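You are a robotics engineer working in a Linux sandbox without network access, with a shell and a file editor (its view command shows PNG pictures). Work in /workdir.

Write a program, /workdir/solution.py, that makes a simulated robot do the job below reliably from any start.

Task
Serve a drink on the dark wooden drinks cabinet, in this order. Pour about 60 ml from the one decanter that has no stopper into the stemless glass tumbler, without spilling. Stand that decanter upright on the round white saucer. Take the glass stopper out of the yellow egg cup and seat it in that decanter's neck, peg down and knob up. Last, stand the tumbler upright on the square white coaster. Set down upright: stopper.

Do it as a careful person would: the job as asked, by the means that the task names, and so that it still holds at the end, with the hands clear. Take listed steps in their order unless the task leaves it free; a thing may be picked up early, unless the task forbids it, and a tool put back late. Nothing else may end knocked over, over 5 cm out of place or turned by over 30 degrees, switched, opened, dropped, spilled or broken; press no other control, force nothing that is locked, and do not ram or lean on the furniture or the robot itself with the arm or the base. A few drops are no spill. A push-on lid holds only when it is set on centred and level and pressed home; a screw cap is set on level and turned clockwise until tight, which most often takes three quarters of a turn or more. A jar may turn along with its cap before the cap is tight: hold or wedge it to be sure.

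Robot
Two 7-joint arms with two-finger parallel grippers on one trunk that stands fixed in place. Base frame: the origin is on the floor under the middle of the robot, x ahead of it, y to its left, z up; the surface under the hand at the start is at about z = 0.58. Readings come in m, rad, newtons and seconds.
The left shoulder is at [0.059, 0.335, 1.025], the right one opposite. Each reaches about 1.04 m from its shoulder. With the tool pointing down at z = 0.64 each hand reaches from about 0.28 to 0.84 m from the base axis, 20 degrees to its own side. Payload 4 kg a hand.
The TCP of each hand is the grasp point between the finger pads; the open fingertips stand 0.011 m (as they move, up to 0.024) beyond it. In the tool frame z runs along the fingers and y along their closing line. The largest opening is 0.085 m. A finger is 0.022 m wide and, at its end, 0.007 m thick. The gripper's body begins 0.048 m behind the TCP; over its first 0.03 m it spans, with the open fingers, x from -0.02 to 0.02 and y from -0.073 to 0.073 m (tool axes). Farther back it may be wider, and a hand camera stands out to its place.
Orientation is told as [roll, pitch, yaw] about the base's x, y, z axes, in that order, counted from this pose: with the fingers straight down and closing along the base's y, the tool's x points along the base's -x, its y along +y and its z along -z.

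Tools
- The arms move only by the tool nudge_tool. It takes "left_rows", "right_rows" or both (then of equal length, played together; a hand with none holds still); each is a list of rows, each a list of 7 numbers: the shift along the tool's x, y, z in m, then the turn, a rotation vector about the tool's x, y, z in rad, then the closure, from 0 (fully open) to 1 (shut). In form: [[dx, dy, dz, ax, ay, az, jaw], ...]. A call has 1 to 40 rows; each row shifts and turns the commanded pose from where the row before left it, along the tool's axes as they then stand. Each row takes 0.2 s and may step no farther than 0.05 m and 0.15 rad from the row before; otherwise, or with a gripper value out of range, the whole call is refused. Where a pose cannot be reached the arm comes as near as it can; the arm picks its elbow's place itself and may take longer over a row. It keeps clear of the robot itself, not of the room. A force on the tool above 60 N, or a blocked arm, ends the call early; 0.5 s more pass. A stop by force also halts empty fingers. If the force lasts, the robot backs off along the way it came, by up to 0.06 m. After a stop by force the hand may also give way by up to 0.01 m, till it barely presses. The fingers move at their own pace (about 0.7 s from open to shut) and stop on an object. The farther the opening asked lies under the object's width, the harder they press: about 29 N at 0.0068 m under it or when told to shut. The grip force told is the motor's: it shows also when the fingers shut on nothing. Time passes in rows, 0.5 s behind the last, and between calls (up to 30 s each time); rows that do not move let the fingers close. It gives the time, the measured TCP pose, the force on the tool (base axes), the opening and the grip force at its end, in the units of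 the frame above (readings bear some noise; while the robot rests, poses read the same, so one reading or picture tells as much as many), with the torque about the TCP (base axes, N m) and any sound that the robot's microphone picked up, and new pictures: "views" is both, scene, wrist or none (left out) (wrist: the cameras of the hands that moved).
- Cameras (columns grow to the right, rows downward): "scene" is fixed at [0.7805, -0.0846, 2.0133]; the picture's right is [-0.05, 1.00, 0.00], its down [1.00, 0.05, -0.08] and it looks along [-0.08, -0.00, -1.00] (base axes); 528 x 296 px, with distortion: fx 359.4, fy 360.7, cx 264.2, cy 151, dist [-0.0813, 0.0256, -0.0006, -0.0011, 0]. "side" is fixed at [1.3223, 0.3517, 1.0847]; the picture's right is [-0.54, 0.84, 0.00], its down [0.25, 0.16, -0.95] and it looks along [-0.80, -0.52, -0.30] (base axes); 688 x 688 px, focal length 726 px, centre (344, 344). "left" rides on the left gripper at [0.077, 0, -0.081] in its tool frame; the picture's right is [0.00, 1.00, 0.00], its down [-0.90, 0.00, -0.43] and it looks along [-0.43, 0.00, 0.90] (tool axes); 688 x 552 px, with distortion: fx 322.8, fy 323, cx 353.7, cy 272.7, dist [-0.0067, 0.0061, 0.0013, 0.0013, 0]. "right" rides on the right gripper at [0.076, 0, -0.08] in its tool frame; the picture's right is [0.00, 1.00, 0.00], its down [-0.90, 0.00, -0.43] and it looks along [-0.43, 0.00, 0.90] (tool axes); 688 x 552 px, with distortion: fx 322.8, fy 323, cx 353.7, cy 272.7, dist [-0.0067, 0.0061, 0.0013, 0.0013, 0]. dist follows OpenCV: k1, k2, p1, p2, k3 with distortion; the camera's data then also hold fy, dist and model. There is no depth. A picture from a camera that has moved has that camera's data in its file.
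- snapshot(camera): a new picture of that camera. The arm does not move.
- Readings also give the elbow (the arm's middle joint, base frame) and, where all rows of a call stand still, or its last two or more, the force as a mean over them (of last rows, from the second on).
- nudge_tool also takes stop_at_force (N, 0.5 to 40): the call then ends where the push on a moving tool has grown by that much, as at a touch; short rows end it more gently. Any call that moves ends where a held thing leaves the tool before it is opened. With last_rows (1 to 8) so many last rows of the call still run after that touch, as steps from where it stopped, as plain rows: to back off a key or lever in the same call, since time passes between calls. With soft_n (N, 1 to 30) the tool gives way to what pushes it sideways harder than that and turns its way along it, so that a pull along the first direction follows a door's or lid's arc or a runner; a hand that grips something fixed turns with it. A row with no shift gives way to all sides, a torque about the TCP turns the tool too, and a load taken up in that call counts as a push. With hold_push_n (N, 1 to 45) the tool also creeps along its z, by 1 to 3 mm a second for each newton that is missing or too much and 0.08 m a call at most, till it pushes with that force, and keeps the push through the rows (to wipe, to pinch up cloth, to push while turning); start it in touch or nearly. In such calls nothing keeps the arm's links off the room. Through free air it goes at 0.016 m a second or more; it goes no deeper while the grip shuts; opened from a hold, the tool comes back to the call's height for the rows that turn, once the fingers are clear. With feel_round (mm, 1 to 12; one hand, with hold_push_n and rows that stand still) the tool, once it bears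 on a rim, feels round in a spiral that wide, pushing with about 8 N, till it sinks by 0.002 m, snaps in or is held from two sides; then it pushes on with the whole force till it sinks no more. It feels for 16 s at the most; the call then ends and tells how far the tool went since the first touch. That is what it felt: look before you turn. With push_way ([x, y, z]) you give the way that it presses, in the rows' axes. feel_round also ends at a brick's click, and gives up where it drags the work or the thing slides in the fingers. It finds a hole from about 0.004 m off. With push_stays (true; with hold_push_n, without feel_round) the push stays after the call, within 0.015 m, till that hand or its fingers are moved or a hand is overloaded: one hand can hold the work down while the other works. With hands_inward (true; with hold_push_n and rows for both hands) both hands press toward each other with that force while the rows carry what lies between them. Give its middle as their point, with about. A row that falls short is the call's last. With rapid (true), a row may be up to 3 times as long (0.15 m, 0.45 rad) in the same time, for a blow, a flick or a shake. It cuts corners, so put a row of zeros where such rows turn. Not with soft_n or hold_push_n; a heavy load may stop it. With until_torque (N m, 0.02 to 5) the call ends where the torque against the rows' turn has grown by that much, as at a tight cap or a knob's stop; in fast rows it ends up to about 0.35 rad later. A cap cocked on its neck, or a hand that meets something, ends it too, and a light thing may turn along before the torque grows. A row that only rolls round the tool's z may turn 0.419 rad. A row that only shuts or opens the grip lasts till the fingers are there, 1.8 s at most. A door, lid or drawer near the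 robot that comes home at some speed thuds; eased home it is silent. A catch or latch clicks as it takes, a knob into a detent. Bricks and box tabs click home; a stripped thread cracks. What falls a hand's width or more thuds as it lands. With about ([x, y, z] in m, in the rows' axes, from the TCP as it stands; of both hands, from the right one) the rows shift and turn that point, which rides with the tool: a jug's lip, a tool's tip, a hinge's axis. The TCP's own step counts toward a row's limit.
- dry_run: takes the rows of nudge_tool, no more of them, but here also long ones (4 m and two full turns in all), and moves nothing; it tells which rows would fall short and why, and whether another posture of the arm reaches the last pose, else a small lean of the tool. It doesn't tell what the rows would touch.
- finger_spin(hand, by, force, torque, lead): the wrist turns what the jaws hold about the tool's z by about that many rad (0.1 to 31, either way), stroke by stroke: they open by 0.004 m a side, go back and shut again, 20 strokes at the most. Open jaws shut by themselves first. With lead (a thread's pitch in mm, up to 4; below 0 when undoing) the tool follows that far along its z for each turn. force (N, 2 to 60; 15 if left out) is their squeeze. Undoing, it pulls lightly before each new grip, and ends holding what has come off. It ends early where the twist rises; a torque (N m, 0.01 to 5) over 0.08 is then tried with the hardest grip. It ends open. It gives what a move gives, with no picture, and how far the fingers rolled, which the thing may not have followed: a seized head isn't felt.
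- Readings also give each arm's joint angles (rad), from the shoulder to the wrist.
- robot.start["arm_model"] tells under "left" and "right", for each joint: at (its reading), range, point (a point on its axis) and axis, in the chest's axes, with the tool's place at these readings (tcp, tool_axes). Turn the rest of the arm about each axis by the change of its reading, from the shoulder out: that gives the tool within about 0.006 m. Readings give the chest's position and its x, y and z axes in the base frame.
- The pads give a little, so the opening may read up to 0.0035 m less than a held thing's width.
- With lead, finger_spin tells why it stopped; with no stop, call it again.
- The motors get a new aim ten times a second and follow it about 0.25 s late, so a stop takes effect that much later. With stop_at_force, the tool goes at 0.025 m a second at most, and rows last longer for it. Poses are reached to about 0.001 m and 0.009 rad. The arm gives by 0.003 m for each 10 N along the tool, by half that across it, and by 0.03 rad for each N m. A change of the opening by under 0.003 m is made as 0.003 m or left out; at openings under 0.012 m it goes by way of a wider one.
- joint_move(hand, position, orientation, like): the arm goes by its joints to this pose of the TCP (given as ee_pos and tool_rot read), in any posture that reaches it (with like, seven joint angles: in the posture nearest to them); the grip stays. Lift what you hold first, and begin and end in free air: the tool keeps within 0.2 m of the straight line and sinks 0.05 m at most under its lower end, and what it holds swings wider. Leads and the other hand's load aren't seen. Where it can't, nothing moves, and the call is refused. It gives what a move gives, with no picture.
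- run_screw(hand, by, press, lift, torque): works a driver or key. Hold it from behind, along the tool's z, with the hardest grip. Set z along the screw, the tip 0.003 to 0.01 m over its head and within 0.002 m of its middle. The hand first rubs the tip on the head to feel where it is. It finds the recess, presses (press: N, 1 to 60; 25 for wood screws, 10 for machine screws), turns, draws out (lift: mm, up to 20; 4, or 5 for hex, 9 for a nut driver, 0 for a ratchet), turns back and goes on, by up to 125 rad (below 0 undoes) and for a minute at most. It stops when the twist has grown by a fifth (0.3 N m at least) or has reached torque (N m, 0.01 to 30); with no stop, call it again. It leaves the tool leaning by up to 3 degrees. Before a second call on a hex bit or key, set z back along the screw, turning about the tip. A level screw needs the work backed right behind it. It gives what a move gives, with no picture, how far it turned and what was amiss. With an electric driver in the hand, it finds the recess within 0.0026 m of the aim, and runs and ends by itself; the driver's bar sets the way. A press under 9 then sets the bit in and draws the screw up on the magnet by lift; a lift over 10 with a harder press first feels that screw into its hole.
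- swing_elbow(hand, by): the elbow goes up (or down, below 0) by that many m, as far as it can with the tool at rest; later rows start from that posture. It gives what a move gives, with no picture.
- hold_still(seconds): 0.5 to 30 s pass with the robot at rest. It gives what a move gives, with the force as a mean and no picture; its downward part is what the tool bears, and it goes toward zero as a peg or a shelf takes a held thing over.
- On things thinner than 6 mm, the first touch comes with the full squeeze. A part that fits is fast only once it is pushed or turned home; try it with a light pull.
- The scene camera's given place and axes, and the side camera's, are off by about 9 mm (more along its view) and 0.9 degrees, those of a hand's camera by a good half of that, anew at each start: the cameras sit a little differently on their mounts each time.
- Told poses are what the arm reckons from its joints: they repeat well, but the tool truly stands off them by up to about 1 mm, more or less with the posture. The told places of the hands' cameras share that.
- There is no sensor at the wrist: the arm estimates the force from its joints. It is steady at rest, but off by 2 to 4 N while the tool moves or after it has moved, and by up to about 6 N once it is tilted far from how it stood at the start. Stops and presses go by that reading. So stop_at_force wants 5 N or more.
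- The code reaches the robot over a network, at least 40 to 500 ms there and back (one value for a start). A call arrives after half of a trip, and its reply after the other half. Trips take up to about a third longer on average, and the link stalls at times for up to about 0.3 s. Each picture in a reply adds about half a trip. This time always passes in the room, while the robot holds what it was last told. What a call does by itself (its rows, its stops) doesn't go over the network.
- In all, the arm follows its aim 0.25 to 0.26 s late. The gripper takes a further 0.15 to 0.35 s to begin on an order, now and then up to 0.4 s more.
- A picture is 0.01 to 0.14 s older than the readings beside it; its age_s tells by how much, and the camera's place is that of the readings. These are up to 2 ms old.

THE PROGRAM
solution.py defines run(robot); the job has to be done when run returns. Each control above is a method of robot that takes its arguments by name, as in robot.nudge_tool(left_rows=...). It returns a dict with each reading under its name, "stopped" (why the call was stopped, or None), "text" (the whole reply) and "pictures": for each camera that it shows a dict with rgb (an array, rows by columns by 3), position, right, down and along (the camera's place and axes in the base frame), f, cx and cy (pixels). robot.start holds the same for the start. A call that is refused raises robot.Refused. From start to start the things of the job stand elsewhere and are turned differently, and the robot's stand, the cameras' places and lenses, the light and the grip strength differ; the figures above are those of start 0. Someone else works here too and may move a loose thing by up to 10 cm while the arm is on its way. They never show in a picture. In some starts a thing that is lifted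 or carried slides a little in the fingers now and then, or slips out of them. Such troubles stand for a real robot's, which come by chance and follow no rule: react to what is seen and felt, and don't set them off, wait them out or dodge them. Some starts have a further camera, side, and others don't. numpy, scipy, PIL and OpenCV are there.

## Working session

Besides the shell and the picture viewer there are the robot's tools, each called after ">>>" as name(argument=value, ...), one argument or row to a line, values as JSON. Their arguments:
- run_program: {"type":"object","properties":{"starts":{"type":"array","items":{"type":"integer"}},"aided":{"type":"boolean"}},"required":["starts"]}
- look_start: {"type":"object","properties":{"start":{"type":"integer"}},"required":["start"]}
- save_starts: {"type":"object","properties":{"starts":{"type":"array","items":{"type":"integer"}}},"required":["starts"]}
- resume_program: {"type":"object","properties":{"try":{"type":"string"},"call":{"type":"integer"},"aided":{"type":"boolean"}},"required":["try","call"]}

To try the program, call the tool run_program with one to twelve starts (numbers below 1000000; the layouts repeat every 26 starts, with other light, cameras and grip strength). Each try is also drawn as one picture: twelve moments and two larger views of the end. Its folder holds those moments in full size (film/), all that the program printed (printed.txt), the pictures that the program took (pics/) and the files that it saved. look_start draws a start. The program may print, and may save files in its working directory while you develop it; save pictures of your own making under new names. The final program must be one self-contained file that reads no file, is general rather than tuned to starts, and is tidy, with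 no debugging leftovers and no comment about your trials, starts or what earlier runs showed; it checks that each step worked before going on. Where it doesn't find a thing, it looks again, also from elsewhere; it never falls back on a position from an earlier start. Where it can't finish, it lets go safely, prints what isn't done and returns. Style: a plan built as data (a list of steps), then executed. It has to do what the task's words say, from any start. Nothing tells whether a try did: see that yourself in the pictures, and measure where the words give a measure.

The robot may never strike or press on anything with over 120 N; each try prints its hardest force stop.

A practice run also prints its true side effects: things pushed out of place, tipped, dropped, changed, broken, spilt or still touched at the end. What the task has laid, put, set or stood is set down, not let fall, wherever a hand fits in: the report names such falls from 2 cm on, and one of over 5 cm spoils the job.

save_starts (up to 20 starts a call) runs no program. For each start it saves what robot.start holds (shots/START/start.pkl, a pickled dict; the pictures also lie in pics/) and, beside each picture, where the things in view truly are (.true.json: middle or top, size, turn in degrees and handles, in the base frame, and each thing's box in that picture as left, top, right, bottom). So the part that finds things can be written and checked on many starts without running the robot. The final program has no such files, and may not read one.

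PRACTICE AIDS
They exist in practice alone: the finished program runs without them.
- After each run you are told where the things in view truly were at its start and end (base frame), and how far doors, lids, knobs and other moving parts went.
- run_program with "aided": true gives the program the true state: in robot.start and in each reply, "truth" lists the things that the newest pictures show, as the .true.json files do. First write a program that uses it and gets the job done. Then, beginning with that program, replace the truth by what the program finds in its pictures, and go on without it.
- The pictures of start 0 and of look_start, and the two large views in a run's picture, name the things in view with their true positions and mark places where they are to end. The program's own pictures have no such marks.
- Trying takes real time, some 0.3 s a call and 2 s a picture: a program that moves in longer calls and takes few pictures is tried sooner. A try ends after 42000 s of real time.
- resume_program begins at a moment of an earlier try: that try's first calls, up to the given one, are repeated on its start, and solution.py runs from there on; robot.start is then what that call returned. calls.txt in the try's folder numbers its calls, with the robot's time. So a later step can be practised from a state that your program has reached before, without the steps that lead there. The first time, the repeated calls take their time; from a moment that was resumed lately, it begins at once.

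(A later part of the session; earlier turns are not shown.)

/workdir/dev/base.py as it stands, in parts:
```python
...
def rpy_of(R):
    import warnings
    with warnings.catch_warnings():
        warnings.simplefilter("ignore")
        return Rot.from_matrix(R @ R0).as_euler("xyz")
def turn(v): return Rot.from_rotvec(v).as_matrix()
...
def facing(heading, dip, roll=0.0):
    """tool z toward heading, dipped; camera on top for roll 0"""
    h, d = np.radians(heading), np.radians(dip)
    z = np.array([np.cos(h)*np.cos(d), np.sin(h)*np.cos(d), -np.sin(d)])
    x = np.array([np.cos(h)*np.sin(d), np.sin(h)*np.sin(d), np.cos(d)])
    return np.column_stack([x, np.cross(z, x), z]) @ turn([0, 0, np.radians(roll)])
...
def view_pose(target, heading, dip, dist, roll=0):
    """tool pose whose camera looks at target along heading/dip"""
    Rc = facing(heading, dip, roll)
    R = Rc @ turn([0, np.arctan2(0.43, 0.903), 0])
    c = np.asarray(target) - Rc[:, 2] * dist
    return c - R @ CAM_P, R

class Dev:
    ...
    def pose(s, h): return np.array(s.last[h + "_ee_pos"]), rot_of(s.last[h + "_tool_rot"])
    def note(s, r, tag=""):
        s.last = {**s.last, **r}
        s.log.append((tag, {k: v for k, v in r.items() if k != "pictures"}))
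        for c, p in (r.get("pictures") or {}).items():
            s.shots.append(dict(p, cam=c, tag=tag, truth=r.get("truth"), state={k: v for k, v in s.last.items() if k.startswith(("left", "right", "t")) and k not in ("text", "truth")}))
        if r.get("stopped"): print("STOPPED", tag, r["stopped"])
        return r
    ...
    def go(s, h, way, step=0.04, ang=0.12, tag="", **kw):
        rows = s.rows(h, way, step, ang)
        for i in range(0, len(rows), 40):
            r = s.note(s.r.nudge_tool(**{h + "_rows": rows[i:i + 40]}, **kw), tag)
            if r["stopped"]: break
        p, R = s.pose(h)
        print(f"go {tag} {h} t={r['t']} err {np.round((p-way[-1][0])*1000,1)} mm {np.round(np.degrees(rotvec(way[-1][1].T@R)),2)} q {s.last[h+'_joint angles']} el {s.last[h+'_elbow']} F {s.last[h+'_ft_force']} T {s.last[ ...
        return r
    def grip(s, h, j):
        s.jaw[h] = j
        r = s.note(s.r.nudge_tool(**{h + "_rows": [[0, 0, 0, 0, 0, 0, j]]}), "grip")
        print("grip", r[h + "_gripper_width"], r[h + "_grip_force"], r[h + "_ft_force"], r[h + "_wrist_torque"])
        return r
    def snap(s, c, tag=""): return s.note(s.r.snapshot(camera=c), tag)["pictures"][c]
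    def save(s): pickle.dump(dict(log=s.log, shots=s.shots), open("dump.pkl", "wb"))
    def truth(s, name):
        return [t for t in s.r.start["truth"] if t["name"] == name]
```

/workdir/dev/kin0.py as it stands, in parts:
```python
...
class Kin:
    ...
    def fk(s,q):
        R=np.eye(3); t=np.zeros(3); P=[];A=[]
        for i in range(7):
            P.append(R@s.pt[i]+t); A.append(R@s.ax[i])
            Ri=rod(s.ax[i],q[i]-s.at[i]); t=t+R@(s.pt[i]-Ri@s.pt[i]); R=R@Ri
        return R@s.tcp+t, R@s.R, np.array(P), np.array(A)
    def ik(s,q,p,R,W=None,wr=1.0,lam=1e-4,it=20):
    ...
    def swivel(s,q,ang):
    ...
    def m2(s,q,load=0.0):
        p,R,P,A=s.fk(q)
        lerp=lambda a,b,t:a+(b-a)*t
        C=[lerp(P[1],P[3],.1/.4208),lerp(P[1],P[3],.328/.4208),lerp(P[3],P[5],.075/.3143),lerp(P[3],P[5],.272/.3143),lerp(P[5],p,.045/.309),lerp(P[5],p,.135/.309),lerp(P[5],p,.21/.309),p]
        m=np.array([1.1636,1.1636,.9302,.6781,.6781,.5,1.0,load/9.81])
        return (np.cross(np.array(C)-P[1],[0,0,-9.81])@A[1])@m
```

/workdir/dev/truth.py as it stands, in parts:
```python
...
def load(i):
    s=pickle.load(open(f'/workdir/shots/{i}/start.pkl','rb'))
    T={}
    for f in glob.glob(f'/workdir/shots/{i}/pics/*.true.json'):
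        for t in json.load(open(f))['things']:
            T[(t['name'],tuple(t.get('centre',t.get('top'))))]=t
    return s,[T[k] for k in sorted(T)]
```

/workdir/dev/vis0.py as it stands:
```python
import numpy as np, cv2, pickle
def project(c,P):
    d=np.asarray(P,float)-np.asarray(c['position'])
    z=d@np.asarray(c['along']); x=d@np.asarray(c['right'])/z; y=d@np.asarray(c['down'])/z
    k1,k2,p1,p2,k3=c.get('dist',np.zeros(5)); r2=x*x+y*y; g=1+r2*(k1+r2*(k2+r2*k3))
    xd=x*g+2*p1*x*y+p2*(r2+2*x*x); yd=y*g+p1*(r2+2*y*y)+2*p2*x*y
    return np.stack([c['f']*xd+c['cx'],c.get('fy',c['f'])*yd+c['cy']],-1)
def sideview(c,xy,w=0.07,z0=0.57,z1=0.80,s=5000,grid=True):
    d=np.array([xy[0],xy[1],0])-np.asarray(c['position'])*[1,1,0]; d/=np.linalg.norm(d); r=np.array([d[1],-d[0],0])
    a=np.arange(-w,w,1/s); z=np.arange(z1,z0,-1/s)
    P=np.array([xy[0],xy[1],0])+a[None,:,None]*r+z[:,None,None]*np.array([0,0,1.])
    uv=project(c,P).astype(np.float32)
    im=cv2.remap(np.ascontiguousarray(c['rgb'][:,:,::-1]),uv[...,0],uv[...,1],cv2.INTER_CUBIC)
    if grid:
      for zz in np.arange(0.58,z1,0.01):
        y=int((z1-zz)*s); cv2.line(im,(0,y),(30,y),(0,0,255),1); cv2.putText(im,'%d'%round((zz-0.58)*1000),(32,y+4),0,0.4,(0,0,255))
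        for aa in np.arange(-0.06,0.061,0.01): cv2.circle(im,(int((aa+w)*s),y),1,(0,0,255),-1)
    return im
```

```bash
cd /workdir; cat > dev/e3.py <<'E'
def run(robot):
    d = Dev(robot)
    try:
        K = Kin(robot.start["arm_model"]["right"], np.array(robot.start["chest position"]))
        dec = np.array(d.truth("sherry decanter")[0]["centre"]); tum = np.array(d.truth("tumbler")[0]["centre"])
        h = "left"
        p, R = d.pose(h); p = p + [-0.05, 0.15, 0.08]
        d.go(h, [(p, R @ turn([0,0,-1.5])), (p, facing(-30, 90))], tag="roll")
        h = "right"
        p, R = d.pose(h); p = p + [0,0,0.05]
        d.go(h, [(p, R @ turn([0,0,1.5])), (p, facing(0, 90))], tag="roll")
        neck = dec*[1,1,0] + [0,0,0.751]
        Rg = facing(14, 5)
        d.go(h, [(neck - Rg[:,2]*0.15 + [0,0,0.05], Rg)], tag="pre")
        d.go(h, [(neck - Rg[:,2]*0.08, Rg), (neck, Rg)], step=0.02, tag="in")
        d.grip(h, 1.0)
        def state(tag):
            r = d.note(robot.hold_still(seconds=1)); q = r["right_joint angles"]
            m0 = K.m2(q); arm = K.m2(q, 1) - m0
            print("   ", tag, "z %.4f" % r["right_ee_pos"][2], "F", r["right_mean force"], "m0 %.2f arm %.3f" % (m0, arm), "q", q, "el", r["right_elbow"])
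        def lift(n):
            for i in range(n):
                r = d.note(robot.nudge_tool(right_rows=[[*(Rg.T @ [0,0,0.002]), 0,0,0,1]]))
                state(r["stopped"])
        lift(6)
        d.go(h, [(neck, Rg)], tag="down")
        state("down")
        d.grip(h, 0.0)
        q = K.swivel(np.array(d.last["right_joint angles"]), np.radians(115))
        d.go(h, [(neck - Rg[:,2]*0.1, Rg)], step=0.02, tag="out")
        q1 = K.ik(q, neck - Rg[:,2]*0.1, Rg)
        print(np.round(q1,3))
        r = d.note(robot.joint_move(hand=h, position=list(neck - Rg[:,2]*0.1), orientation=list(rpy_of(Rg)), like=list(q1)))
        print(r["text"][380:])
        d.go(h, [(neck, Rg)], step=0.02, tag="in")
        d.grip(h, 1.0)
        state("grip")
        lift(8)
        d.go(h, [(neck + [0,0,0.04], Rg)], step=0.01, tag="up")
        state("up")
        d.go(h, [(neck + [0,0,0.04] - Rg[:,2]*[0.1,0.1,0], Rg)], step=0.01, tag="in")
        state("in")
        for dz in (0.06, 0.04, 0.06, 0.04):
            d.go(h, [(neck + [0,0,dz] - Rg[:,2]*[0.1,0.1,0], Rg)], step=0.01, tag="ud")
            state("ud")
    finally:
        d.save()
E
cat dev/base.py dev/kin0.py dev/e3.py > solution.py
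```

```text
(no output)
```

>>> run_program(
  starts=[0],
  aided=true,
)

```text
start 0: the program ran to its end; ended at 87 s after 53 calls; force stops 0; side effects: decanter is still touched; picture: runs/006_start0/film.png
truly, at the start (base frame, m): sherry decanter middle [0.967, -0.073, 0.681], turned -141.0 degrees; tumbler middle [0.658, -0.01, 0.626], turned -29.0 degrees; saucer top [0.772, -0.256, 0.585], turned 59.0 degrees; sherry decanter stopper middle [0.75, 0.029, 0.651], turned -45.0 degrees; marble coaster middle [0.572, -0.194, 0.584], turned 104.0 degrees; brandy decanter stopper middle [0.573, -0.417, 0.801], turned -45.0 degrees; port decanter stopper middle [0.46, -0.53, 0.771], turned -45.0 degrees; brandy decanter middle [0.573, -0.417, 0.686], turned -45.0 degrees; sherry glass middle [0.474, -0.276, 0.635], turned -45.0 degrees; port decanter middle [0.46, -0.53, 0.671], turned -45.0 degrees; sherry glass middle [0.375, -0.474, 0.635], turned -45.0 degrees; blue-rimmed saucer middle [0.772, -0.256, 0.589], turned 59.0 degrees
truly, at the end (base frame, m): sherry decanter middle [0.877, -0.097, 0.721], turned -140.0 degrees; tumbler middle [0.658, -0.01, 0.626], turned -29.0 degrees; saucer top [0.772, -0.256, 0.585], turned 59.0 degrees; sherry decanter stopper middle [0.75, 0.029, 0.651], turned -45.0 degrees; marble coaster middle [0.572, -0.194, 0.584], turned 104.0 degrees; egg cup middle [0.75, 0.029, 0.611], turned -45.0 degrees; sherry glass middle [0.877, 0.128, 0.635], turned -45.0 degrees; blue-rimmed saucer middle [0.772, -0.256, 0.589], turned 59.0 degrees; brandy decanter stopper middle [0.573, -0.417, 0.801], turned -45.0 degrees
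0.602, -0.442, -1.213] el [0.3661, -0.0929, 0.8591]
    None z 0.7509 F [2.78, 0.57, -9.82] m0 27.24 arm 0.857 q [0.693, 1.958, 1.599, 0.848, -0.588, -0.447, -1.222] el [0.365, -0.0921, 0.86]
    None z 0.7510 F [2.75, 0.81, -9.92] m0 27.20 arm 0.856 q [0.695, 1.957, 1.593, 0.852, -0.578, -0.45, -1.229] el [0.3651, -0.0909, 0.8599]
STOPPED up stopped in row 5 (right hand): the arm was blocked; the commanded pose is now the measured one
go up right t=70.1 err [ -7.8  -8.2 -39. ] mm [-0.15 -2.53 -1.09] q [0.71, 1.937, 1.573, 0.902, -0.447, -0.468, -1.314] el [0.3641, -0.0838, 0.868] F [0.5, -1.2, -5.5] T [0.04, 0.11, -0.03] w 0.0328 g 29.4
    up z 0.7520 F [1.54, -1.44, -4.35] m0 26.97 arm 0.844 q [0.71, 1.939, 1.574, 0.902, -0.45, -0.468, -1.312] el [0.3641, -0.0838, 0.868]
go in right t=75.2 err [0.2 1.  0.4] mm [ 0.12 -0.6  -0.3 ] q [0.939, 1.923, 1.477, 1.401, -0.349, -0.745, -1.456] el [0.3012, -0.0201, 0.8741] F [1.9, 0.1, -12.3] T [-0.22, 0.07, -0.25] w 0.0328 g 28.7
    in z 0.7914 F [2.15, 0.21, -12.03] m0 22.58 arm 0.668 q [0.939, 1.923, 1.477, 1.4, -0.351, -0.745, -1.456] el [0.3012, -0.0201, 0.8741]
go ud right t=77.7 err [-0.2 -0.3 -0.3] mm [-0.38  0.32  0.18] q [0.946, 1.892, 1.471, 1.428, -0.335, -0.754, -1.459] el [0.3011, -0.0142, 0.8859] F [1.6, 0.0, -12.9] T [-0.29, -0.04, -0.14] w 0.0328 g 29.2
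    ud z 0.8109 F [1.51, -0.22, -13.44] m0 22.56 arm 0.662 q [0.946, 1.892, 1.473, 1.428, -0.337, -0.754, -1.457] el [0.3011, -0.0142, 0.8859]
go ud right t=80.3 err [-0.3 -0.5 -0.6] mm [0.02 0.03 0.08] q [0.939, 1.936, 1.48, 1.398, -0.377, -0.745, -1.452] el [0.3, -0.021, 0.8689] F [1.4, -0.1, -11.8] T [-0.31, 0.22, -0.16] w 0.0328 g 29.1
    ud z 0.7909 F [1.58, -0.04, -11.71] m0 22.51 arm 0.667 q [0.939, 1.934, 1.48, 1.398, -0.375, -0.745, -1.452] el [0.3, -0.021, 0.8689]
go ud right t=83.0 err [ 0.4  0.3 -0.2] mm [0.13 0.03 0.07] q [0.941, 1.89, 1.475, 1.426, -0.321, -0.764, -1.466] el [0.3029, -0.015, 0.8871] F [2.1, -0.3, -13.0] T [-0.25, -0.05, -0.11] w 0.0328 g 29.2
    ud z 0.8106 F [2.26, -0.03, -12.78] m0 22.63 arm 0.666 q [0.941, 1.885, 1.473, 1.429, -0.309, -0.766, -1.47] el [0.304, -0.015, 0.8889]
go ud right t=85.6 err [ 0.2  0.5 -0.3] mm [ 0.12 -0.09 -0.17] q [0.939, 1.934, 1.484, 1.398, -0.37, -0.742, -1.454] el [0.2999, -0.0209, 0.87] F [0.1, -0.4, -12.1] T [-0.1, 0.12, -0.08] w 0.0328 g 28.9
    ud z 0.7911 F [0.27, -0.24, -12.17] m0 22.50 arm 0.666 q [0.939, 1.934, 1.484, 1.4, -0.368, -0.744, -1.454] el [0.2999, -0.0209, 0.87]
```

```bash
cd /workdir; cut -c1-230 $(ls -d runs/*/ | tail -1)printed.txt
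```

```text
go roll left t=5.2 err [ 0.4 -0.3  0.3] mm [ 0.11  0.11 -0.  ] q [-0.18, 0.229, -0.248, 1.426, 0.058, 1.492, 0.456] el [0.1509, 0.3517, 1.4352] F [-0.6, 0.3, -0.8] T [-0.05, -0.23, -0.16] w 0.0853 g 0.1
go roll right t=11.2 err [ 0.  -0.5 -0.5] mm [ 0.   -0.   -0.03] q [-0.248, 0.548, -0.443, 1.297, 0.232, 1.347, -0.188] el [0.2687, -0.389, 1.3851] F [2.1, 0.6, 1.8] T [-0.09, 0.32, 0.02] w 0.0853 g 0.1
go pre right t=14.7 err [-0.4 -0.  -0.8] mm [-0.04 -0.26  0.07] q [0.478, 1.295, 0.271, 1.606, -0.138, -1.192, -0.227] el [0.4219, -0.1481, 1.1381] F [1.5, 0.3, -0.4] T [-0.14, 0.0, -0.2] w 0.0853 g 0.2
go in right t=17.3 err [ 0.4 -0.2  0.6] mm [ 0.01 -0.03  0.01] q [0.384, 1.616, 0.274, 0.787, -0.187, -0.717, -0.147] el [0.4519, -0.178, 1.0041] F [1.7, 0.1, -0.6] T [-0.26, -0.06, -0.08] w 0.0853 g 0.1
grip 0.0328 28.9 [0.4, 1.3, 0.1] [-0.22, 0.06, -0.02]
    None z 0.7519 F [2.4, 1.89, -1.98] m0 29.67 arm 0.937 q [0.387, 1.614, 0.272, 0.791, -0.19, -0.719, -0.143] el [0.451, -0.1758, 1.0049]
    None z 0.7520 F [2.62, 2.11, -2.75] m0 29.67 arm 0.937 q [0.387, 1.613, 0.272, 0.792, -0.188, -0.719, -0.147] el [0.4507, -0.177, 1.005]
    None z 0.7522 F [3.58, 2.35, -4.39] m0 29.66 arm 0.936 q [0.386, 1.613, 0.271, 0.794, -0.187, -0.721, -0.148] el [0.4509, -0.177, 1.006]
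    None z 0.7521 F [3.3, 1.75, -5.19] m0 29.65 arm 0.936 q [0.387, 1.609, 0.271, 0.799, -0.187, -0.721, -0.147] el [0.4509, -0.177, 1.0069]
    None z 0.7520 F [2.32, 2.22, -4.97] m0 29.60 arm 0.934 q [0.387, 1.606, 0.271, 0.81, -0.183, -0.723, -0.15] el [0.452, -0.177, 1.0088]
    None z 0.7520 F [3.06, 2.36, -5.28] m0 29.59 arm 0.934 q [0.387, 1.604, 0.271, 0.813, -0.183, -0.724, -0.15] el [0.452, -0.177, 1.0088]
go down right t=34.2 err [ 0.3 -1.3  0.9] mm [-0.22 -0.2  -0.01] q [0.384, 1.611, 0.272, 0.796, -0.187, -0.716, -0.145] el [0.4521, -0.177, 1.006] F [-0.2, 0.1, -3.6] T [-0.34, 0.03, -0.07] w 0.0328 g 28.5
    down z 0.7520 F [0.38, -1.11, -3.97] m0 29.66 arm 0.936 q [0.384, 1.611, 0.272, 0.796, -0.187, -0.716, -0.145] el [0.452, -0.178, 1.006]
grip 0.0848 0.0 [3.0, 0.8, -1.0] [-0.17, -0.02, -0.17]
go out right t=39.2 err [1.7 2.3 9.9] mm [0.01 0.6  0.01] q [0.442, 1.44, 0.248, 1.325, -0.157, -1.079, -0.185] el [0.4399, -0.1568, 1.078] F [1.9, 1.2, -0.6] T [-0.13, -0.04, -0.36] w 0.0848 g 0.1
[ 0.931  2.152  1.739  1.342 -0.432 -0.609 -1.718]
2.883]
right_ft_force: [1.3, -0.2, -0.3]
right_wrist_torque: [-0.2, -0.07, -0.1]
right_gripper_width: 0.0848
right_grip_force: 0.1
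right_joint angles: [0.935, 2.101, 1.656, 1.342, -0.442, -0.641, -1.62]
right_elbow: [0.2828, -0.0479, 0.8061]
chest position: [-0.0001, -0.0001, 1.0248]
chest axes: [[1.0, 0.0, 0.0], [0.0, 1.0, 0.0], [0.0, 0.0, 1.0]]
go in right t=46.0 err [-0.6 -0.1 -0.1] mm [ 0.13  0.08 -0.05] q [0.681, 1.967, 1.62, 0.815, -0.639, -0.429, -1.192] el [0.3669, -0.0958, 0.857] F [1.2, -0.6, -0.6] T [-0.26, 0.01, -0.03] w 0.0848 g 0.1
grip 0.0328 28.7 [1.7, -2.3, -0.6] [-0.11, -0.19, -0.29]
    grip z 0.7509 F [1.2, -2.71, -0.68] m0 27.41 arm 0.865 q [0.681, 1.967, 1.62, 0.817, -0.639, -0.429, -1.192] el [0.3669, -0.097, 0.8559]
    None z 0.7508 F [2.33, -2.46, -3.5] m0 27.40 arm 0.865 q [0.682, 1.965, 1.618, 0.82, -0.632, -0.429, -1.196] el [0.3671, -0.0962, 0.857]
    None z 0.7508 F [2.63, -1.18, -9.6] m0 27.37 arm 0.864 q [0.684, 1.965, 1.616, 0.824, -0.628, -0.433, -1.197] el [0.3671, -0.0962, 0.857]
    None z 0.7508 F [2.17, -0.77, -9.69] m0 27.38 arm 0.864 q [0.684, 1.963, 1.613, 0.824, -0.625, -0.433, -1.199] el [0.367, -0.0949, 0.8581]
    None z 0.7506 F [2.21, 0.0, -10.09] m0 27.36 arm 0.863 q [0.686, 1.963, 1.611, 0.827, -0.623, -0.436, -1.203] el [0.367, -0.0949, 0.8581]
    None z 0.7510 F [2.63, -0.09, -10.05] m0 27.29 arm 0.860 q [0.689, 1.962, 1.606, 0.836, -0.607, -0.44, -1.211] el [0.366, -0.094, 0.8579]
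    None z 0.7510 F [3.09, 0.01, -10.36] m0 27.26 arm 0.859 q [0.689, 1.962, 1.604, 0.84, -0.602, -0.442, -1.213] el [0.3661, -0.0929, 0.8591]
    None z 0.7509 F [2.78, 0.57, -9.82] m0 27.24 arm 0.857 q [0.693, 1.958, 1.599, 0.848, -0.588, -0.447, -1.222] el [0.365, -0.0921, 0.86]
    None z 0.7510 F [2.75, 0.81, -9.92] m0 27.20 arm 0.856 q [0.695, 1.957, 1.593, 0.852, -0.578, -0.45, -1.229] el [0.3651, -0.0909, 0.8599]
STOPPED up stopped in row 5 (right hand): the arm was blocked; the commanded pose is now the measured one
go up right t=70.1 err [ -7.8  -8.2 -39. ] mm [-0.15 -2.53 -1.09] q [0.71, 1.937, 1.573, 0.902, -0.447, -0.468, -1.314] el [0.3641, -0.0838, 0.868] F [0.5, -1.2, -5.5] T [0.04, 0.11, -0.03] w 0.0328 g 29.4
    up z 0.7520 F [1.54, -1.44, -4.35] m0 26.97 arm 0.844 q [0.71, 1.939, 1.574, 0.902, -0.45, -0.468, -1.312] el [0.3641, -0.0838, 0.868]
go in right t=75.2 err [0.2 1.  0.4] mm [ 0.12 -0.6  -0.3 ] q [0.939, 1.923, 1.477, 1.401, -0.349, -0.745, -1.456] el [0.3012, -0.0201, 0.8741] F [1.9, 0.1, -12.3] T [-0.22, 0.07, -0.25] w 0.0328 g 28.7
    in z 0.7914 F [2.15, 0.21, -12.03] m0 22.58 arm 0.668 q [0.939, 1.923, 1.477, 1.4, -0.351, -0.745, -1.456] el [0.3012, -0.0201, 0.8741]
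go ud right t=77.7 err [-0.2 -0.3 -0.3] mm [-0.38  0.32  0.18] q [0.946, 1.892, 1.471, 1.428, -0.335, -0.754, -1.459] el [0.3011, -0.0142, 0.8859] F [1.6, 0.0, -12.9] T [-0.29, -0.04, -0.14] w 0.0328 g 29.2
    ud z 0.8109 F [1.51, -0.22, -13.44] m0 22.56 arm 0.662 q [0.946, 1.892, 1.473, 1.428, -0.337, -0.754, -1.457] el [0.3011, -0.0142, 0.8859]
go ud right t=80.3 err [-0.3 -0.5 -0.6] mm [0.02 0.03 0.08] q [0.939, 1.936, 1.48, 1.398, -0.377, -0.745, -1.452] el [0.3, -0.021, 0.8689] F [1.4, -0.1, -11.8] T [-0.31, 0.22, -0.16] w 0.0328 g 29.1
    ud z 0.7909 F [1.58, -0.04, -11.71] m0 22.51 arm 0.667 q [0.939, 1.934, 1.48, 1.398, -0.375, -0.745, -1.452] el [0.3, -0.021, 0.8689]
go ud right t=83.0 err [ 0.4  0.3 -0.2] mm [0.13 0.03 0.07] q [0.941, 1.89, 1.475, 1.426, -0.321, -0.764, -1.466] el [0.3029, -0.015, 0.8871] F [2.1, -0.3, -13.0] T [-0.25, -0.05, -0.11] w 0.0328 g 29.2
    ud z 0.8106 F [2.26, -0.03, -12.78] m0 22.63 arm 0.666 q [0.941, 1.885, 1.473, 1.429, -0.309, -0.766, -1.47] el [0.304, -0.015, 0.8889]
go ud right t=85.6 err [ 0.2  0.5 -0.3] mm [ 0.12 -0.09 -0.17] q [0.939, 1.934, 1.484, 1.398, -0.37, -0.742, -1.454] el [0.2999, -0.0209, 0.87] F [0.1, -0.4, -12.1] T [-0.1, 0.12, -0.08] w 0.0328 g 28.9
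    ud z 0.7911 F [0.27, -0.24, -12.17] m0 22.50 arm 0.666 q [0.939, 1.934, 1.484, 1.4, -0.368, -0.744, -1.454] el [0.2999, -0.0209, 0.87]
```

```bash
cd /workdir; cat > dev/e4.py <<'E'
def run(robot):
    d = Dev(robot)
    try:
        K = Kin(robot.start["arm_model"]["right"], np.array(robot.start["chest position"]))
        KL = Kin(robot.start["arm_model"]["left"], np.array(robot.start["chest position"]))
        dec = np.array(d.truth("sherry decanter")[0]["centre"]); tum = np.array(d.truth("tumbler")[0]["centre"])
        h = "left"
        p, R = d.pose(h); p = p + [-0.05, 0.15, 0.08]
        d.go(h, [(p, R @ turn([0,0,-1.5])), (p, facing(-30, 90))], tag="roll")
        h = "right"
        neck = dec*[1,1,0] + [0,0,0.751]
        Rg = facing(14, 5)
        p, R = d.pose(h); p = p + [0,0,0.05]
        d.go(h, [(p, R @ turn([0,0,1.5])), (p, facing(0, 90))], tag="roll")
        d.go(h, [(neck - Rg[:,2]*0.15 + [0,0,0.05], Rg)], tag="pre")
        r = d.note(robot.joint_move(hand=h, position=list(neck - Rg[:,2]*0.1), orientation=list(rpy_of(Rg)), like=[0.931,2.152,1.739,1.342,-0.432,-0.609,-1.718]))
        d.go(h, [(neck, Rg)], step=0.02, tag="in")
        d.grip(h, 1.0)
        d.go(h, [(neck + [0,0,0.005], Rg), (neck + [0,0,0.01] - Rg[:,2]*[0.05,0.05,0], Rg), (neck + [0,0,0.06] - Rg[:,2]*[0.1,0.1,0], Rg)], step=0.005, tag="lift", views="wrist")
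        print([t for t in d.last["truth"] if t["name"]=="sherry decanter"])
        d.go(h, [(neck + [0,0,0.16] - Rg[:,2]*[0.15,0.15,0], Rg)], step=0.02, tag="up")
        r = d.note(robot.swing_elbow(hand=h, by=0.15)); print(r["text"][380:])
        lipc = Rg.T @ np.array([0,0,0.03])
        head = 28
        side = np.array([np.cos(np.radians(head+90)), np.sin(np.radians(head+90)), 0])  # mouth points this way
        ax = np.cross([0,0,1], side)
        Ru = facing(head, 5)
        lip = lipc + Ru.T @ side * 0.0215
        def pose(th, hgt):
            R = turn(ax*np.radians(th)) @ Ru
            L = tum*[1,1,0] + [0,0,0.672+hgt] - side*0.012 - facing(head,0)[:,2]*0.008
            return L - R @ lip, R
        d.go(h, [pose(0, 0.26)], step=0.02, tag="over")
        d.go(h, [pose(20, 0.22), pose(40, 0.14), pose(55, 0.09), pose(65,0.07), pose(80,0.05)], step=0.015, ang=0.06, tag="tilt", views="wrist")
        P, R = view_pose(tum - [0,0,0.02], -55, 35, 0.28)
        q = np.array([0.267, 1.62, 0.059, 2.039, 0.461, -1.902, 0.168]); q = KL.swivel(KL.ik(q, P, R, it=100), 0.0); print(q, KL.fk(q)[2][3])
        r = d.note(robot.joint_move(hand="left", position=list(P), orientation=list(rpy_of(R)), like=list(q))); print(r["text"][:300])
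        d.snap("side"); d.snap("left", "before")
        for th in range(86, 106, 2):
            d.go(h, [pose(th, 0.042)], step=0.005, ang=0.02, tag=f"t{th}")
            d.snap("left", f"t{th}")
            print(d.note(robot.hold_still(seconds=3))["right_mean force"], [(t["tilt"], t["centre"]) for t in d.last["truth"] if t["name"]=="sherry decanter"])
            d.snap("left", f"t{th}b")
            if th in (94, 100): d.snap("right", f"t{th}"); d.snap("side", f"t{th}")
        d.go(h, [pose(75,0.06)], step=0.015, ang=0.06, tag="back")
        d.snap("left", "end"); d.snap("side", "end")
    finally:
        d.save()
E
cat dev/base.py dev/kin0.py dev/e4.py > solution.py
```

```text
(no output)
```

>>> run_program(
  starts=[0],
  aided=true,
)

```text
start 0: the program ran to its end; ended at 105 s after 61 calls; force stops 0; side effects: decanter tipped; decanter is still touched; picture: runs/007_start0/film.png
truly, at the start (base frame, m): sherry decanter middle [0.967, -0.073, 0.681], turned -141.0 degrees; tumbler middle [0.658, -0.01, 0.626], turned -29.0 degrees; saucer top [0.772, -0.256, 0.585], turned 59.0 degrees; sherry decanter stopper middle [0.75, 0.029, 0.651], turned -45.0 degrees; marble coaster middle [0.572, -0.194, 0.584], turned 104.0 degrees; brandy decanter stopper middle [0.573, -0.417, 0.801], turned -45.0 degrees; port decanter stopper middle [0.46, -0.53, 0.771], turned -45.0 degrees; brandy decanter middle [0.573, -0.417, 0.686], turned -45.0 degrees; sherry glass middle [0.474, -0.276, 0.635], turned -45.0 degrees; port decanter middle [0.46, -0.53, 0.671], turned -45.0 degrees; sherry glass middle [0.375, -0.474, 0.635], turned -45.0 degrees; blue-rimmed saucer middle [0.772, -0.256, 0.589], turned 59.0 degrees
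truly, at the end (base frame, m): sherry decanter middle [0.704, -0.115, 0.716], turned -142.0 degrees; tumbler middle [0.658, -0.01, 0.626], turned -29.0 degrees; saucer top [0.772, -0.256, 0.585], turned 59.0 degrees; sherry decanter stopper middle [0.75, 0.029, 0.651], turned -45.0 degrees; marble coaster middle [0.572, -0.194, 0.584], turned 104.0 degrees; egg cup middle [0.75, 0.029, 0.611], turned -45.0 degrees; blue-rimmed saucer middle [0.772, -0.256, 0.589], turned 59.0 degrees; sherry glass middle [0.877, 0.128, 0.635], turned -45.0 degrees; sherry glass middle [0.474, -0.276, 0.635], turned -45.0 degrees; wine glass middle [0.721, -0.07, 0.407], turned -45.0 degrees; wine glass middle [0.636, -0.155, 0.407], turned -45.0 degrees; wine glass middle [0.806, 0.014, 0.407], turned -45.0 degrees; brandy decanter stopper middle [0.573, -0.417, 0.801], turned -45.0 degrees; left glass slider middle [0.686, 0.077, 0.318], slid to 0.0 (shut 0.0, open 0.36); brandy decanter middle [0.573, -0.417, 0.686], turned -45.0 degrees
truly, parts that move: left glass slider slides from 0 (shut) to 360 (open) mm: 0 at the start, 0 to 0 on the way, 0 at the end
 0.719])]
go t88 right t=59.1 err [-0.5  0.1 -0.7] mm [0.1  0.08 0.18] q [1.265, 1.967, 1.016, 1.831, -0.707, -1.22, 0.365] el [0.184, 0.0359, 0.8581] F [2.2, -0.1, -12.1] T [0.85, 0.58, -0.07] w 0.0365 g 28.7
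[2.28, -0.05, -12.03] [(79, [0.705, -0.116, 0.721])]
go t90 right t=64.1 err [0.2 0.1 0.9] mm [-0.01 -0.09 -0.11] q [1.272, 1.972, 1.026, 1.829, -0.716, -1.208, 0.4] el [0.1811, 0.0359, 0.8548] F [1.1, -0.2, -10.7] T [0.89, 0.68, -0.14] w 0.0365 g 28.6
[0.79, -0.08, -11.32] [(81, [0.706, -0.116, 0.726])]
go t92 right t=68.9 err [ 0.2 -0.1  0.2] mm [ 0.05 -0.09 -0.07] q [1.253, 1.943, 0.993, 1.829, -0.705, -1.237, 0.473] el [0.1889, 0.0381, 0.867] F [1.3, -1.4, -11.0] T [0.77, 0.64, -0.07] w 0.0365 g 28.7
[1.12, -1.57, -11.38] [(83, [0.705, -0.115, 0.728])]
go t94 right t=73.7 err [-0.3 -0.2  0.8] mm [-0.05 -0.2  -0.03] q [1.262, 1.95, 1.0, 1.833, -0.716, -1.23, 0.497] el [0.1859, 0.0382, 0.8641] F [2.2, 0.1, -12.4] T [0.88, 0.5, -0.17] w 0.0365 g 28.8
[2.3, 0.37, -12.53] [(85, [0.704, -0.116, 0.733])]
go t96 right t=78.7 err [ 0.2  0.1 -0.7] mm [-0.21  0.33  0.08] q [1.265, 1.963, 1.011, 1.826, -0.723, -1.23, 0.522] el [0.184, 0.036, 0.8591] F [2.0, 0.0, -11.6] T [0.92, 0.64, -0.05] w 0.0365 g 29.3
[1.95, -0.14, -11.57] [(87, [0.705, -0.115, 0.735])]
go t98 right t=83.5 err [-0.1 -0.3  0.3] mm [ 0.25 -0.16 -0.17] q [1.278, 1.963, 1.018, 1.834, -0.723, -1.211, 0.552] el [0.1799, 0.0378, 0.859] F [2.2, 0.1, -11.0] T [0.79, 0.75, -0.16] w 0.0365 g 28.6
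[2.28, 0.19, -10.98] [(89, [0.704, -0.114, 0.74])]
go t100 right t=88.3 err [ 0.3  0.  -0.6] mm [-0.07  0.15  0.05] q [1.281, 1.976, 1.026, 1.829, -0.731, -1.211, 0.574] el [0.1781, 0.036, 0.8541] F [2.6, -0.4, -10.8] T [0.91, 0.68, -0.07] w 0.0367 g 28.5
[2.59, -0.22, -10.61] [(91, [0.704, -0.113, 0.742])]
go t102 right t=93.3 err [-0.4  0.   0.5] mm [-0.28 -0.21  0.26] q [1.293, 1.983, 1.03, 1.829, -0.75, -1.197, 0.607] el [0.173, 0.036, 0.851] F [1.7, -0.5, -11.3] T [0.8, 0.55, -0.13] w 0.0367 g 28.9
[1.74, -0.47, -11.17] [(93, [0.702, -0.112, 0.746])]
go t104 right t=98.1 err [ 0.6  0.1 -0.2] mm [ 0.13  0.06 -0.26] q [1.258, 1.936, 0.984, 1.829, -0.723, -1.248, 0.702] el [0.1881, 0.0399, 0.8699] F [2.3, 0.4, -11.0] T [0.76, 0.51, -0.17] w 0.0367 g 29.3
[2.37, 0.35, -10.72] [(95, [0.703, -0.111, 0.749])]
go back right t=104.3 err [0.1 0.1 0.9] mm [-0.3   0.07 -0.22] q [1.143, 1.803, 0.876, 1.861, -0.595, -1.374, 0.312] el [0.2359, 0.038, 0.923] F [2.4, 0.1, -10.7] T [0.71, 0.63, -0.12] w 0.0367 g 28.7
```

```bash
cd /workdir; R=$(ls -d runs/*/ | tail -1); cut -c1-230 ${R}printed.txt | head -50; cat > /tmp/m.py <<E
import sys; sys.path.insert(0,'/workdir/dev')
from vis0 import *
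D=pickle.load(open('${R}dump.pkl','rb'))
S=[s for s in D['shots'] if s['cam']=='left']
ims=[]
for s in S:
    im=cv2.resize(s['rgb'][110:340,290:420,::-1],None,fx=1.5,fy=1.5,interpolation=cv2.INTER_CUBIC)
    im=np.clip(im*1.6,0,255).astype(np.uint8)
    cv2.putText(im,s['tag'],(5,20),0,0.7,(0,0,255),2); ims.append(im)
while len(ims)<24: ims.append(ims[0]*0)
S=[s for s in D['shots'] if s['cam']=='side']
b=np.hstack([cv2.resize(s['rgb'][380:600,190:450,::-1],None,fx=1.5,fy=1.5,interpolation=cv2.INTER_CUBIC) for s in S])
cv2.imwrite('/tmp/m0.png',np.vstack([np.hstack(ims[:8]),np.hstack(ims[8:16]),np.hstack(ims[16:24]),b]))
E
python3 /tmp/m.py
```

```text
go roll left t=5.2 err [ 0.5 -0.5  0.1] mm [ 0. -0. -0.] q [-0.18, 0.23, -0.248, 1.424, 0.056, 1.494, 0.457] el [0.1519, 0.3517, 1.4352] F [-0.5, 0.4, -0.9] T [-0.07, -0.22, -0.15] w 0.0853 g 0.1
go roll right t=11.2 err [ 0.  -0.7 -0.5] mm [ 0.   -0.   -0.03] q [-0.248, 0.55, -0.443, 1.295, 0.23, 1.347, -0.188] el [0.2687, -0.389, 1.3851] F [2.2, 0.7, 1.9] T [-0.1, 0.32, 0.0] w 0.0853 g 0.1
go pre right t=14.7 err [-0.4 -0.1 -0.5] mm [ 0.19 -0.26  0.07] q [0.478, 1.295, 0.272, 1.606, -0.134, -1.192, -0.229] el [0.4219, -0.1491, 1.1381] F [1.9, 0.6, -0.7] T [-0.2, -0.06, -0.21] w 0.0853 g 0.2
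go in right t=21.2 err [ 0.  -0.3  0.3] mm [ 0.18 -0.03 -0.09] q [0.679, 1.965, 1.62, 0.813, -0.634, -0.433, -1.194] el [0.368, -0.0968, 0.857] F [1.2, -0.1, -1.2] T [-0.25, -0.16, -0.12] w 0.0853 g 0.0
grip 0.0328 28.6 [2.4, 1.4, -0.6] [-0.05, 0.17, -0.07]
go lift right t=29.9 err [-0.4 -1.7 -0.6] mm [-0.1  -0.2  -0.06] q [0.942, 1.895, 1.482, 1.433, -0.314, -0.763, -1.48] el [0.3022, -0.0149, 0.8851] F [1.6, 0.2, -12.7] T [-0.25, -0.09, -0.27] w 0.0328 g 29.2
[{'name': 'sherry decanter', 'centre': [0.871, -0.1, 0.74], 'size': [0.104, 0.101, 0.201], 'yaw': -141.0, 'tilt': 0, 'foot_top_z': [0.639, 0.842]}]
go up right t=31.8 err [0.1 0.2 0.7] mm [-0.1  -0.14 -0.04] q [1.028, 1.71, 1.504, 1.724, -0.07, -0.946, -1.581] el [0.284, 0.0201, 0.96] F [2.3, 0.3, -13.3] T [-0.15, -0.19, -0.13] w 0.0328 g 29.1
5]
right_ft_force: [1.8, 0.2, -12.9]
right_wrist_torque: [-0.24, -0.11, -0.16]
right_gripper_width: 0.0328
right_grip_force: 29.3
right_joint angles: [0.916, 1.374, 1.065, 1.719, -0.11, -0.998, -1.004]
right_elbow: [0.319, -0.0071, 1.101]
chest position: [0.0002, -0.0001, 1.0248]
chest axes: [[1.0, 0.0, -0.0003], [0.0, 1.0, 0.0], [0.0003, 0.0, 1.0]]
go over right t=36.9 err [ 0.7 -0.2  0.3] mm [-0.06  0.37  0.11] q [1.094, 1.37, 1.018, 2.128, -0.094, -1.466, -1.004] el [0.257, 0.034, 1.103] F [1.4, 0.7, -11.9] T [-0.26, -0.02, -0.21] w 0.0328 g 29.5
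go tilt right t=42.5 err [-0.4 -0.6 -1.2] mm [0.16 0.1  0.24] q [1.264, 1.969, 1.035, 1.845, -0.681, -1.218, 0.197] el [0.1852, 0.035, 0.857] F [1.8, -0.1, -11.4] T [0.79, 0.69, -0.03] w 0.0365 g 28.7
[-0.11339196  1.55619048  0.02158508  1.86834677  1.05586432 -1.56102873
  0.23761735] [0.47735517 0.38287905 1.03084213]
t: 52.1
left_ee_pos: [0.5652, 0.1226, 0.6775]
left_tool_rot: [-0.007, 1.405, 2.173]
left_ft_force: [-0.6, 0.3, -1.7]
left_wrist_torque: [-0.31, -0.22, -0.04]
left_gripper_width: 0.0853
left_grip_force: 0.1
left_joint angles: [-0.115, 1.557, 0.019, 1.868, 1.058, -1.557, 0.241]
left_elbow: [0.4769, 0.
go t86 right t=54.3 err [ 0.3 -0.  -0.1] mm [-0.   0.2 -0.2] q [1.257, 1.962, 1.011, 1.827, -0.703, -1.229, 0.346] el [0.1879, 0.0349, 0.859] F [1.0, 0.2, -11.6] T [0.85, 0.49, -0.24] w 0.0365 g 29.4
[1.05, 0.19, -11.61] [(78, [0.706, -0.117, 0.719])]
go t88 right t=59.1 err [-0.5  0.1 -0.7] mm [0.1  0.08 0.18] q [1.265, 1.967, 1.016, 1.831, -0.707, -1.22, 0.365] el [0.184, 0.0359, 0.8581] F [2.2, -0.1, -12.1] T [0.85, 0.58, -0.07] w 0.0365 g 28.7
[2.28, -0.05, -12.03] [(79, [0.705, -0.116, 0.721])]
go t90 right t=64.1 err [0.2 0.1 0.9] mm [-0.01 -0.09 -0.11] q [1.272, 1.972, 1.026, 1.829, -0.716, -1.208, 0.4] el [0.1811, 0.0359, 0.8548] F [1.1, -0.2, -10.7] T [0.89, 0.68, -0.14] w 0.0365 g 28.6
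[0.79, -0.08, -11.32] [(81, [0.706, -0.116, 0.726])]
go t92 right t=68.9 err [ 0.2 -0.1  0.2] mm [ 0.05 -0.09 -0.07] q [1.253, 1.943, 0.993, 1.829, -0.705, -1.237, 0.473] el [0.1889, 0.0381, 0.867] F [1.3, -1.4, -11.0] T [0.77, 0.64, -0.07] w 0.0365 g 28.7
[1.12, -1.57, -11.38] [(83, [0.705, -0.115, 0.728])]
go t94 right t=73.7 err [-0.3 -0.2  0.8] mm [-0.05 -0.2  -0.03] q [1.262, 1.95, 1.0, 1.833, -0.716, -1.23, 0.497] el [0.1859, 0.0382, 0.8641] F [2.2, 0.1, -12.4] T [0.88, 0.5, -0.17] w 0.0365 g 28.8
[2.3, 0.37, -12.53] [(85, [0.704, -0.116, 0.733])]
go t96 right t=78.7 err [ 0.2  0.1 -0.7] mm [-0.21  0.33  0.08] q [1.265, 1.963, 1.011, 1.826, -0.723, -1.23, 0.522] el [0.184, 0.036, 0.8591] F [2.0, 0.0, -11.6] T [0.92, 0.64, -0.05] w 0.0365 g 29.3
[1.95, -0.14, -11.57] [(87, [0.705, -0.115, 0.735])]
go t98 right t=83.5 err [-0.1 -0.3  0.3] mm [ 0.25 -0.16 -0.17] q [1.278, 1.963, 1.018, 1.834, -0.723, -1.211, 0.552] el [0.1799, 0.0378, 0.859] F [2.2, 0.1, -11.0] T [0.79, 0.75, -0.16] w 0.0365 g 28.6
[2.28, 0.19, -10.98] [(89, [0.704, -0.114, 0.74])]
go t100 right t=88.3 err [ 0.3  0.  -0.6] mm [-0.07  0.15  0.05] q [1.281, 1.976, 1.026, 1.829, -0.731, -1.211, 0.574] el [0.1781, 0.036, 0.8541] F [2.6, -0.4, -10.8] T [0.91, 0.68, -0.07] w 0.0367 g 28.5
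[2.59, -0.22, -10.61] [(91, [0.704, -0.113, 0.742])]
go t102 right t=93.3 err [-0.4  0.   0.5] mm [-0.28 -0.21  0.26] q [1.293, 1.983, 1.03, 1.829, -0.75, -1.197, 0.607] el [0.173, 0.036, 0.851] F [1.7, -0.5, -11.3] T [0.8, 0.55, -0.13] w 0.0367 g 28.9
[1.74, -0.47, -11.17] [(93, [0.702, -0.112, 0.746])]
go t104 right t=98.1 err [ 0.6  0.1 -0.2] mm [ 0.13  0.06 -0.26] q [1.258, 1.936, 0.984, 1.829, -0.723, -1.248, 0.702] el [0.1881, 0.0399, 0.8699] F [2.3, 0.4, -11.0] T [0.76, 0.51, -0.17] w 0.0367 g 29.3
[2.37, 0.35, -10.72] [(95, [0.703, -0.111, 0.749])]
```

View /tmp/m0.png

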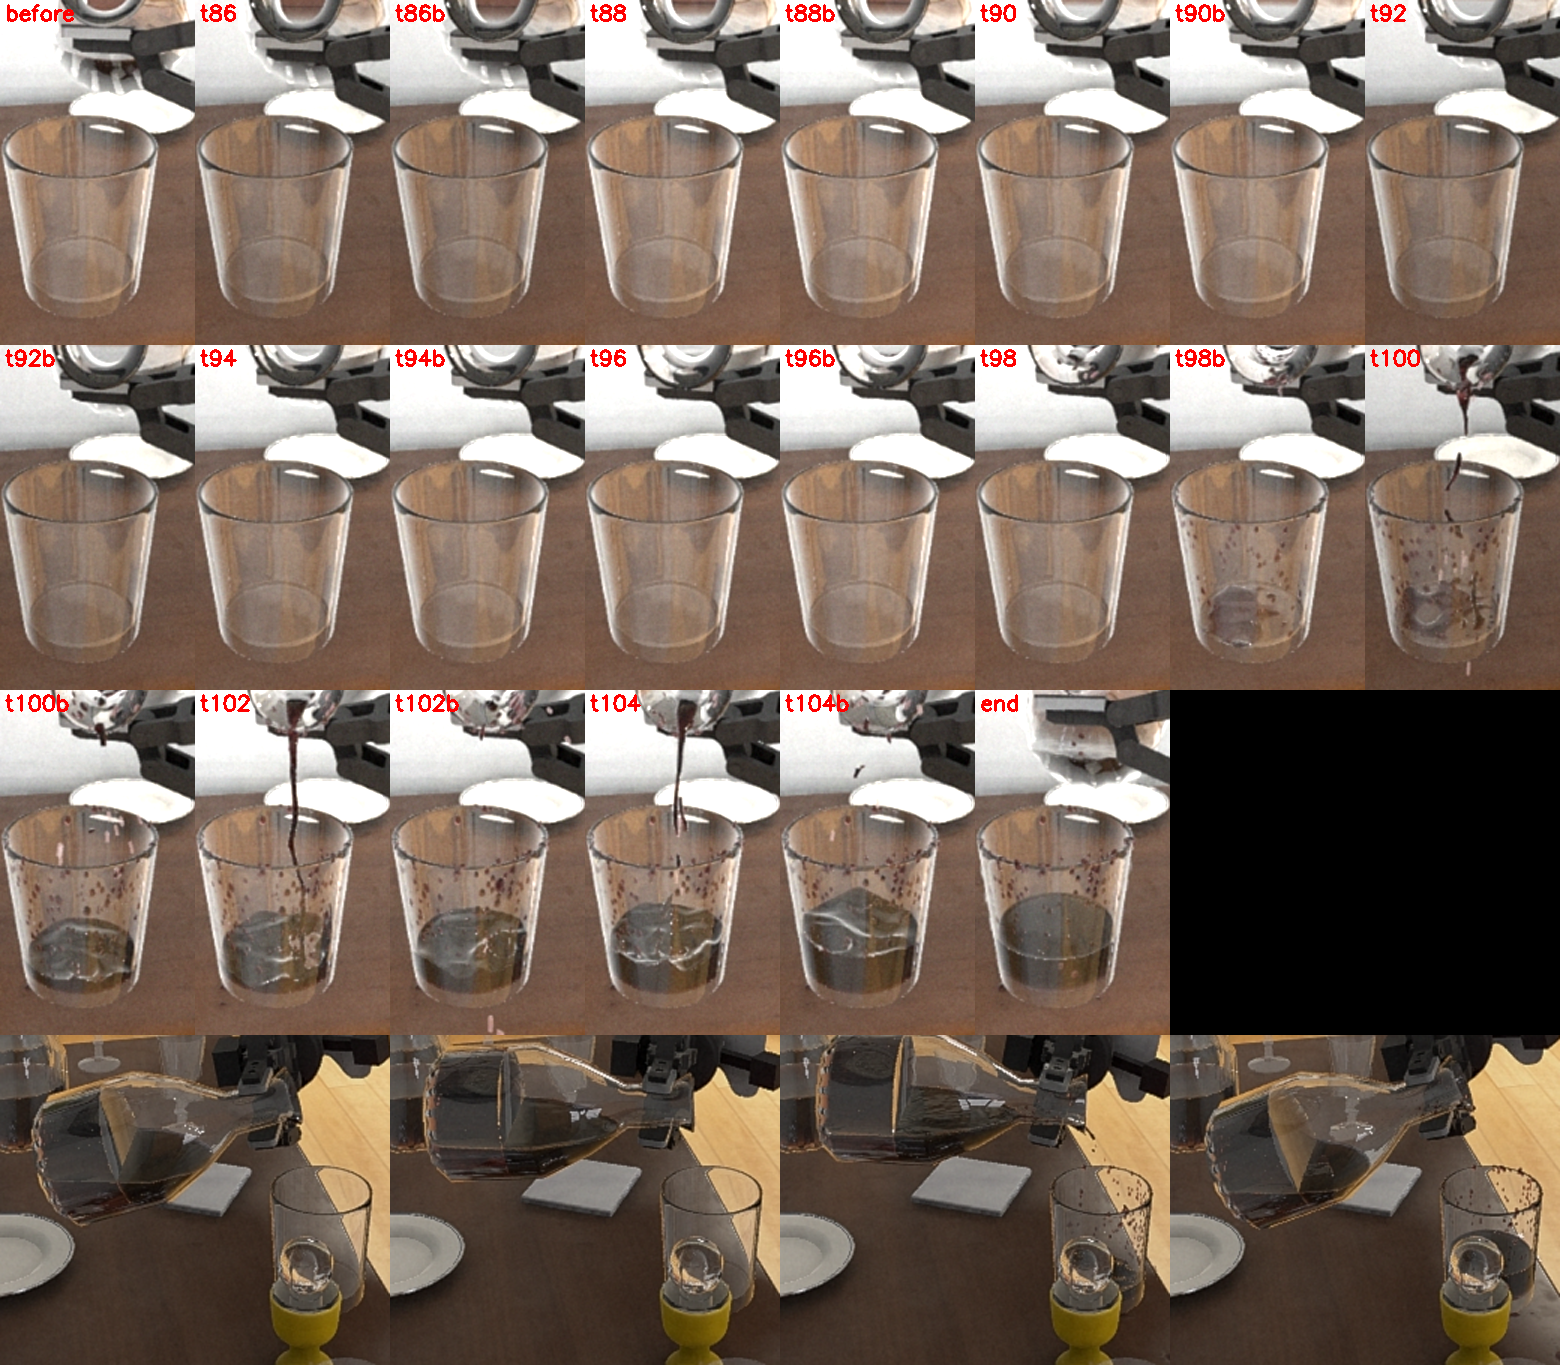

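```bash
cd /workdir; cat > /tmp/m.py <<'E'
import sys; sys.path.insert(0,'/workdir/dev')
from vis0 import *
D=pickle.load(open('runs/007_start0/dump.pkl','rb'))
S=[s for s in D['shots'] if s['cam']=='left']
print(S[0]['position'],S[0]['along'])
ims=[]
for s in (S[0],S[-1]):
    c=dict(s); c['rgb']=np.clip(s['rgb']*1.6,0,255).astype(np.uint8)
    ims.append(sideview(c,(0.658,-0.01),w=0.055,z0=0.545,z1=0.71,s=7000))
cv2.imwrite('/tmp/m0.png',np.hstack(ims))
cv2.imwrite('/tmp/m1.png',np.hstack([S[-1]['rgb'][:,:,::-1]]+[s['rgb'][:,:,::-1] for s in D['shots'] if s['cam']=='right'][-1:]))
E
python3 /tmp/m.py
```

```text
[0.5267 0.1787 0.7666] [ 0.4688 -0.6715 -0.5738]
```

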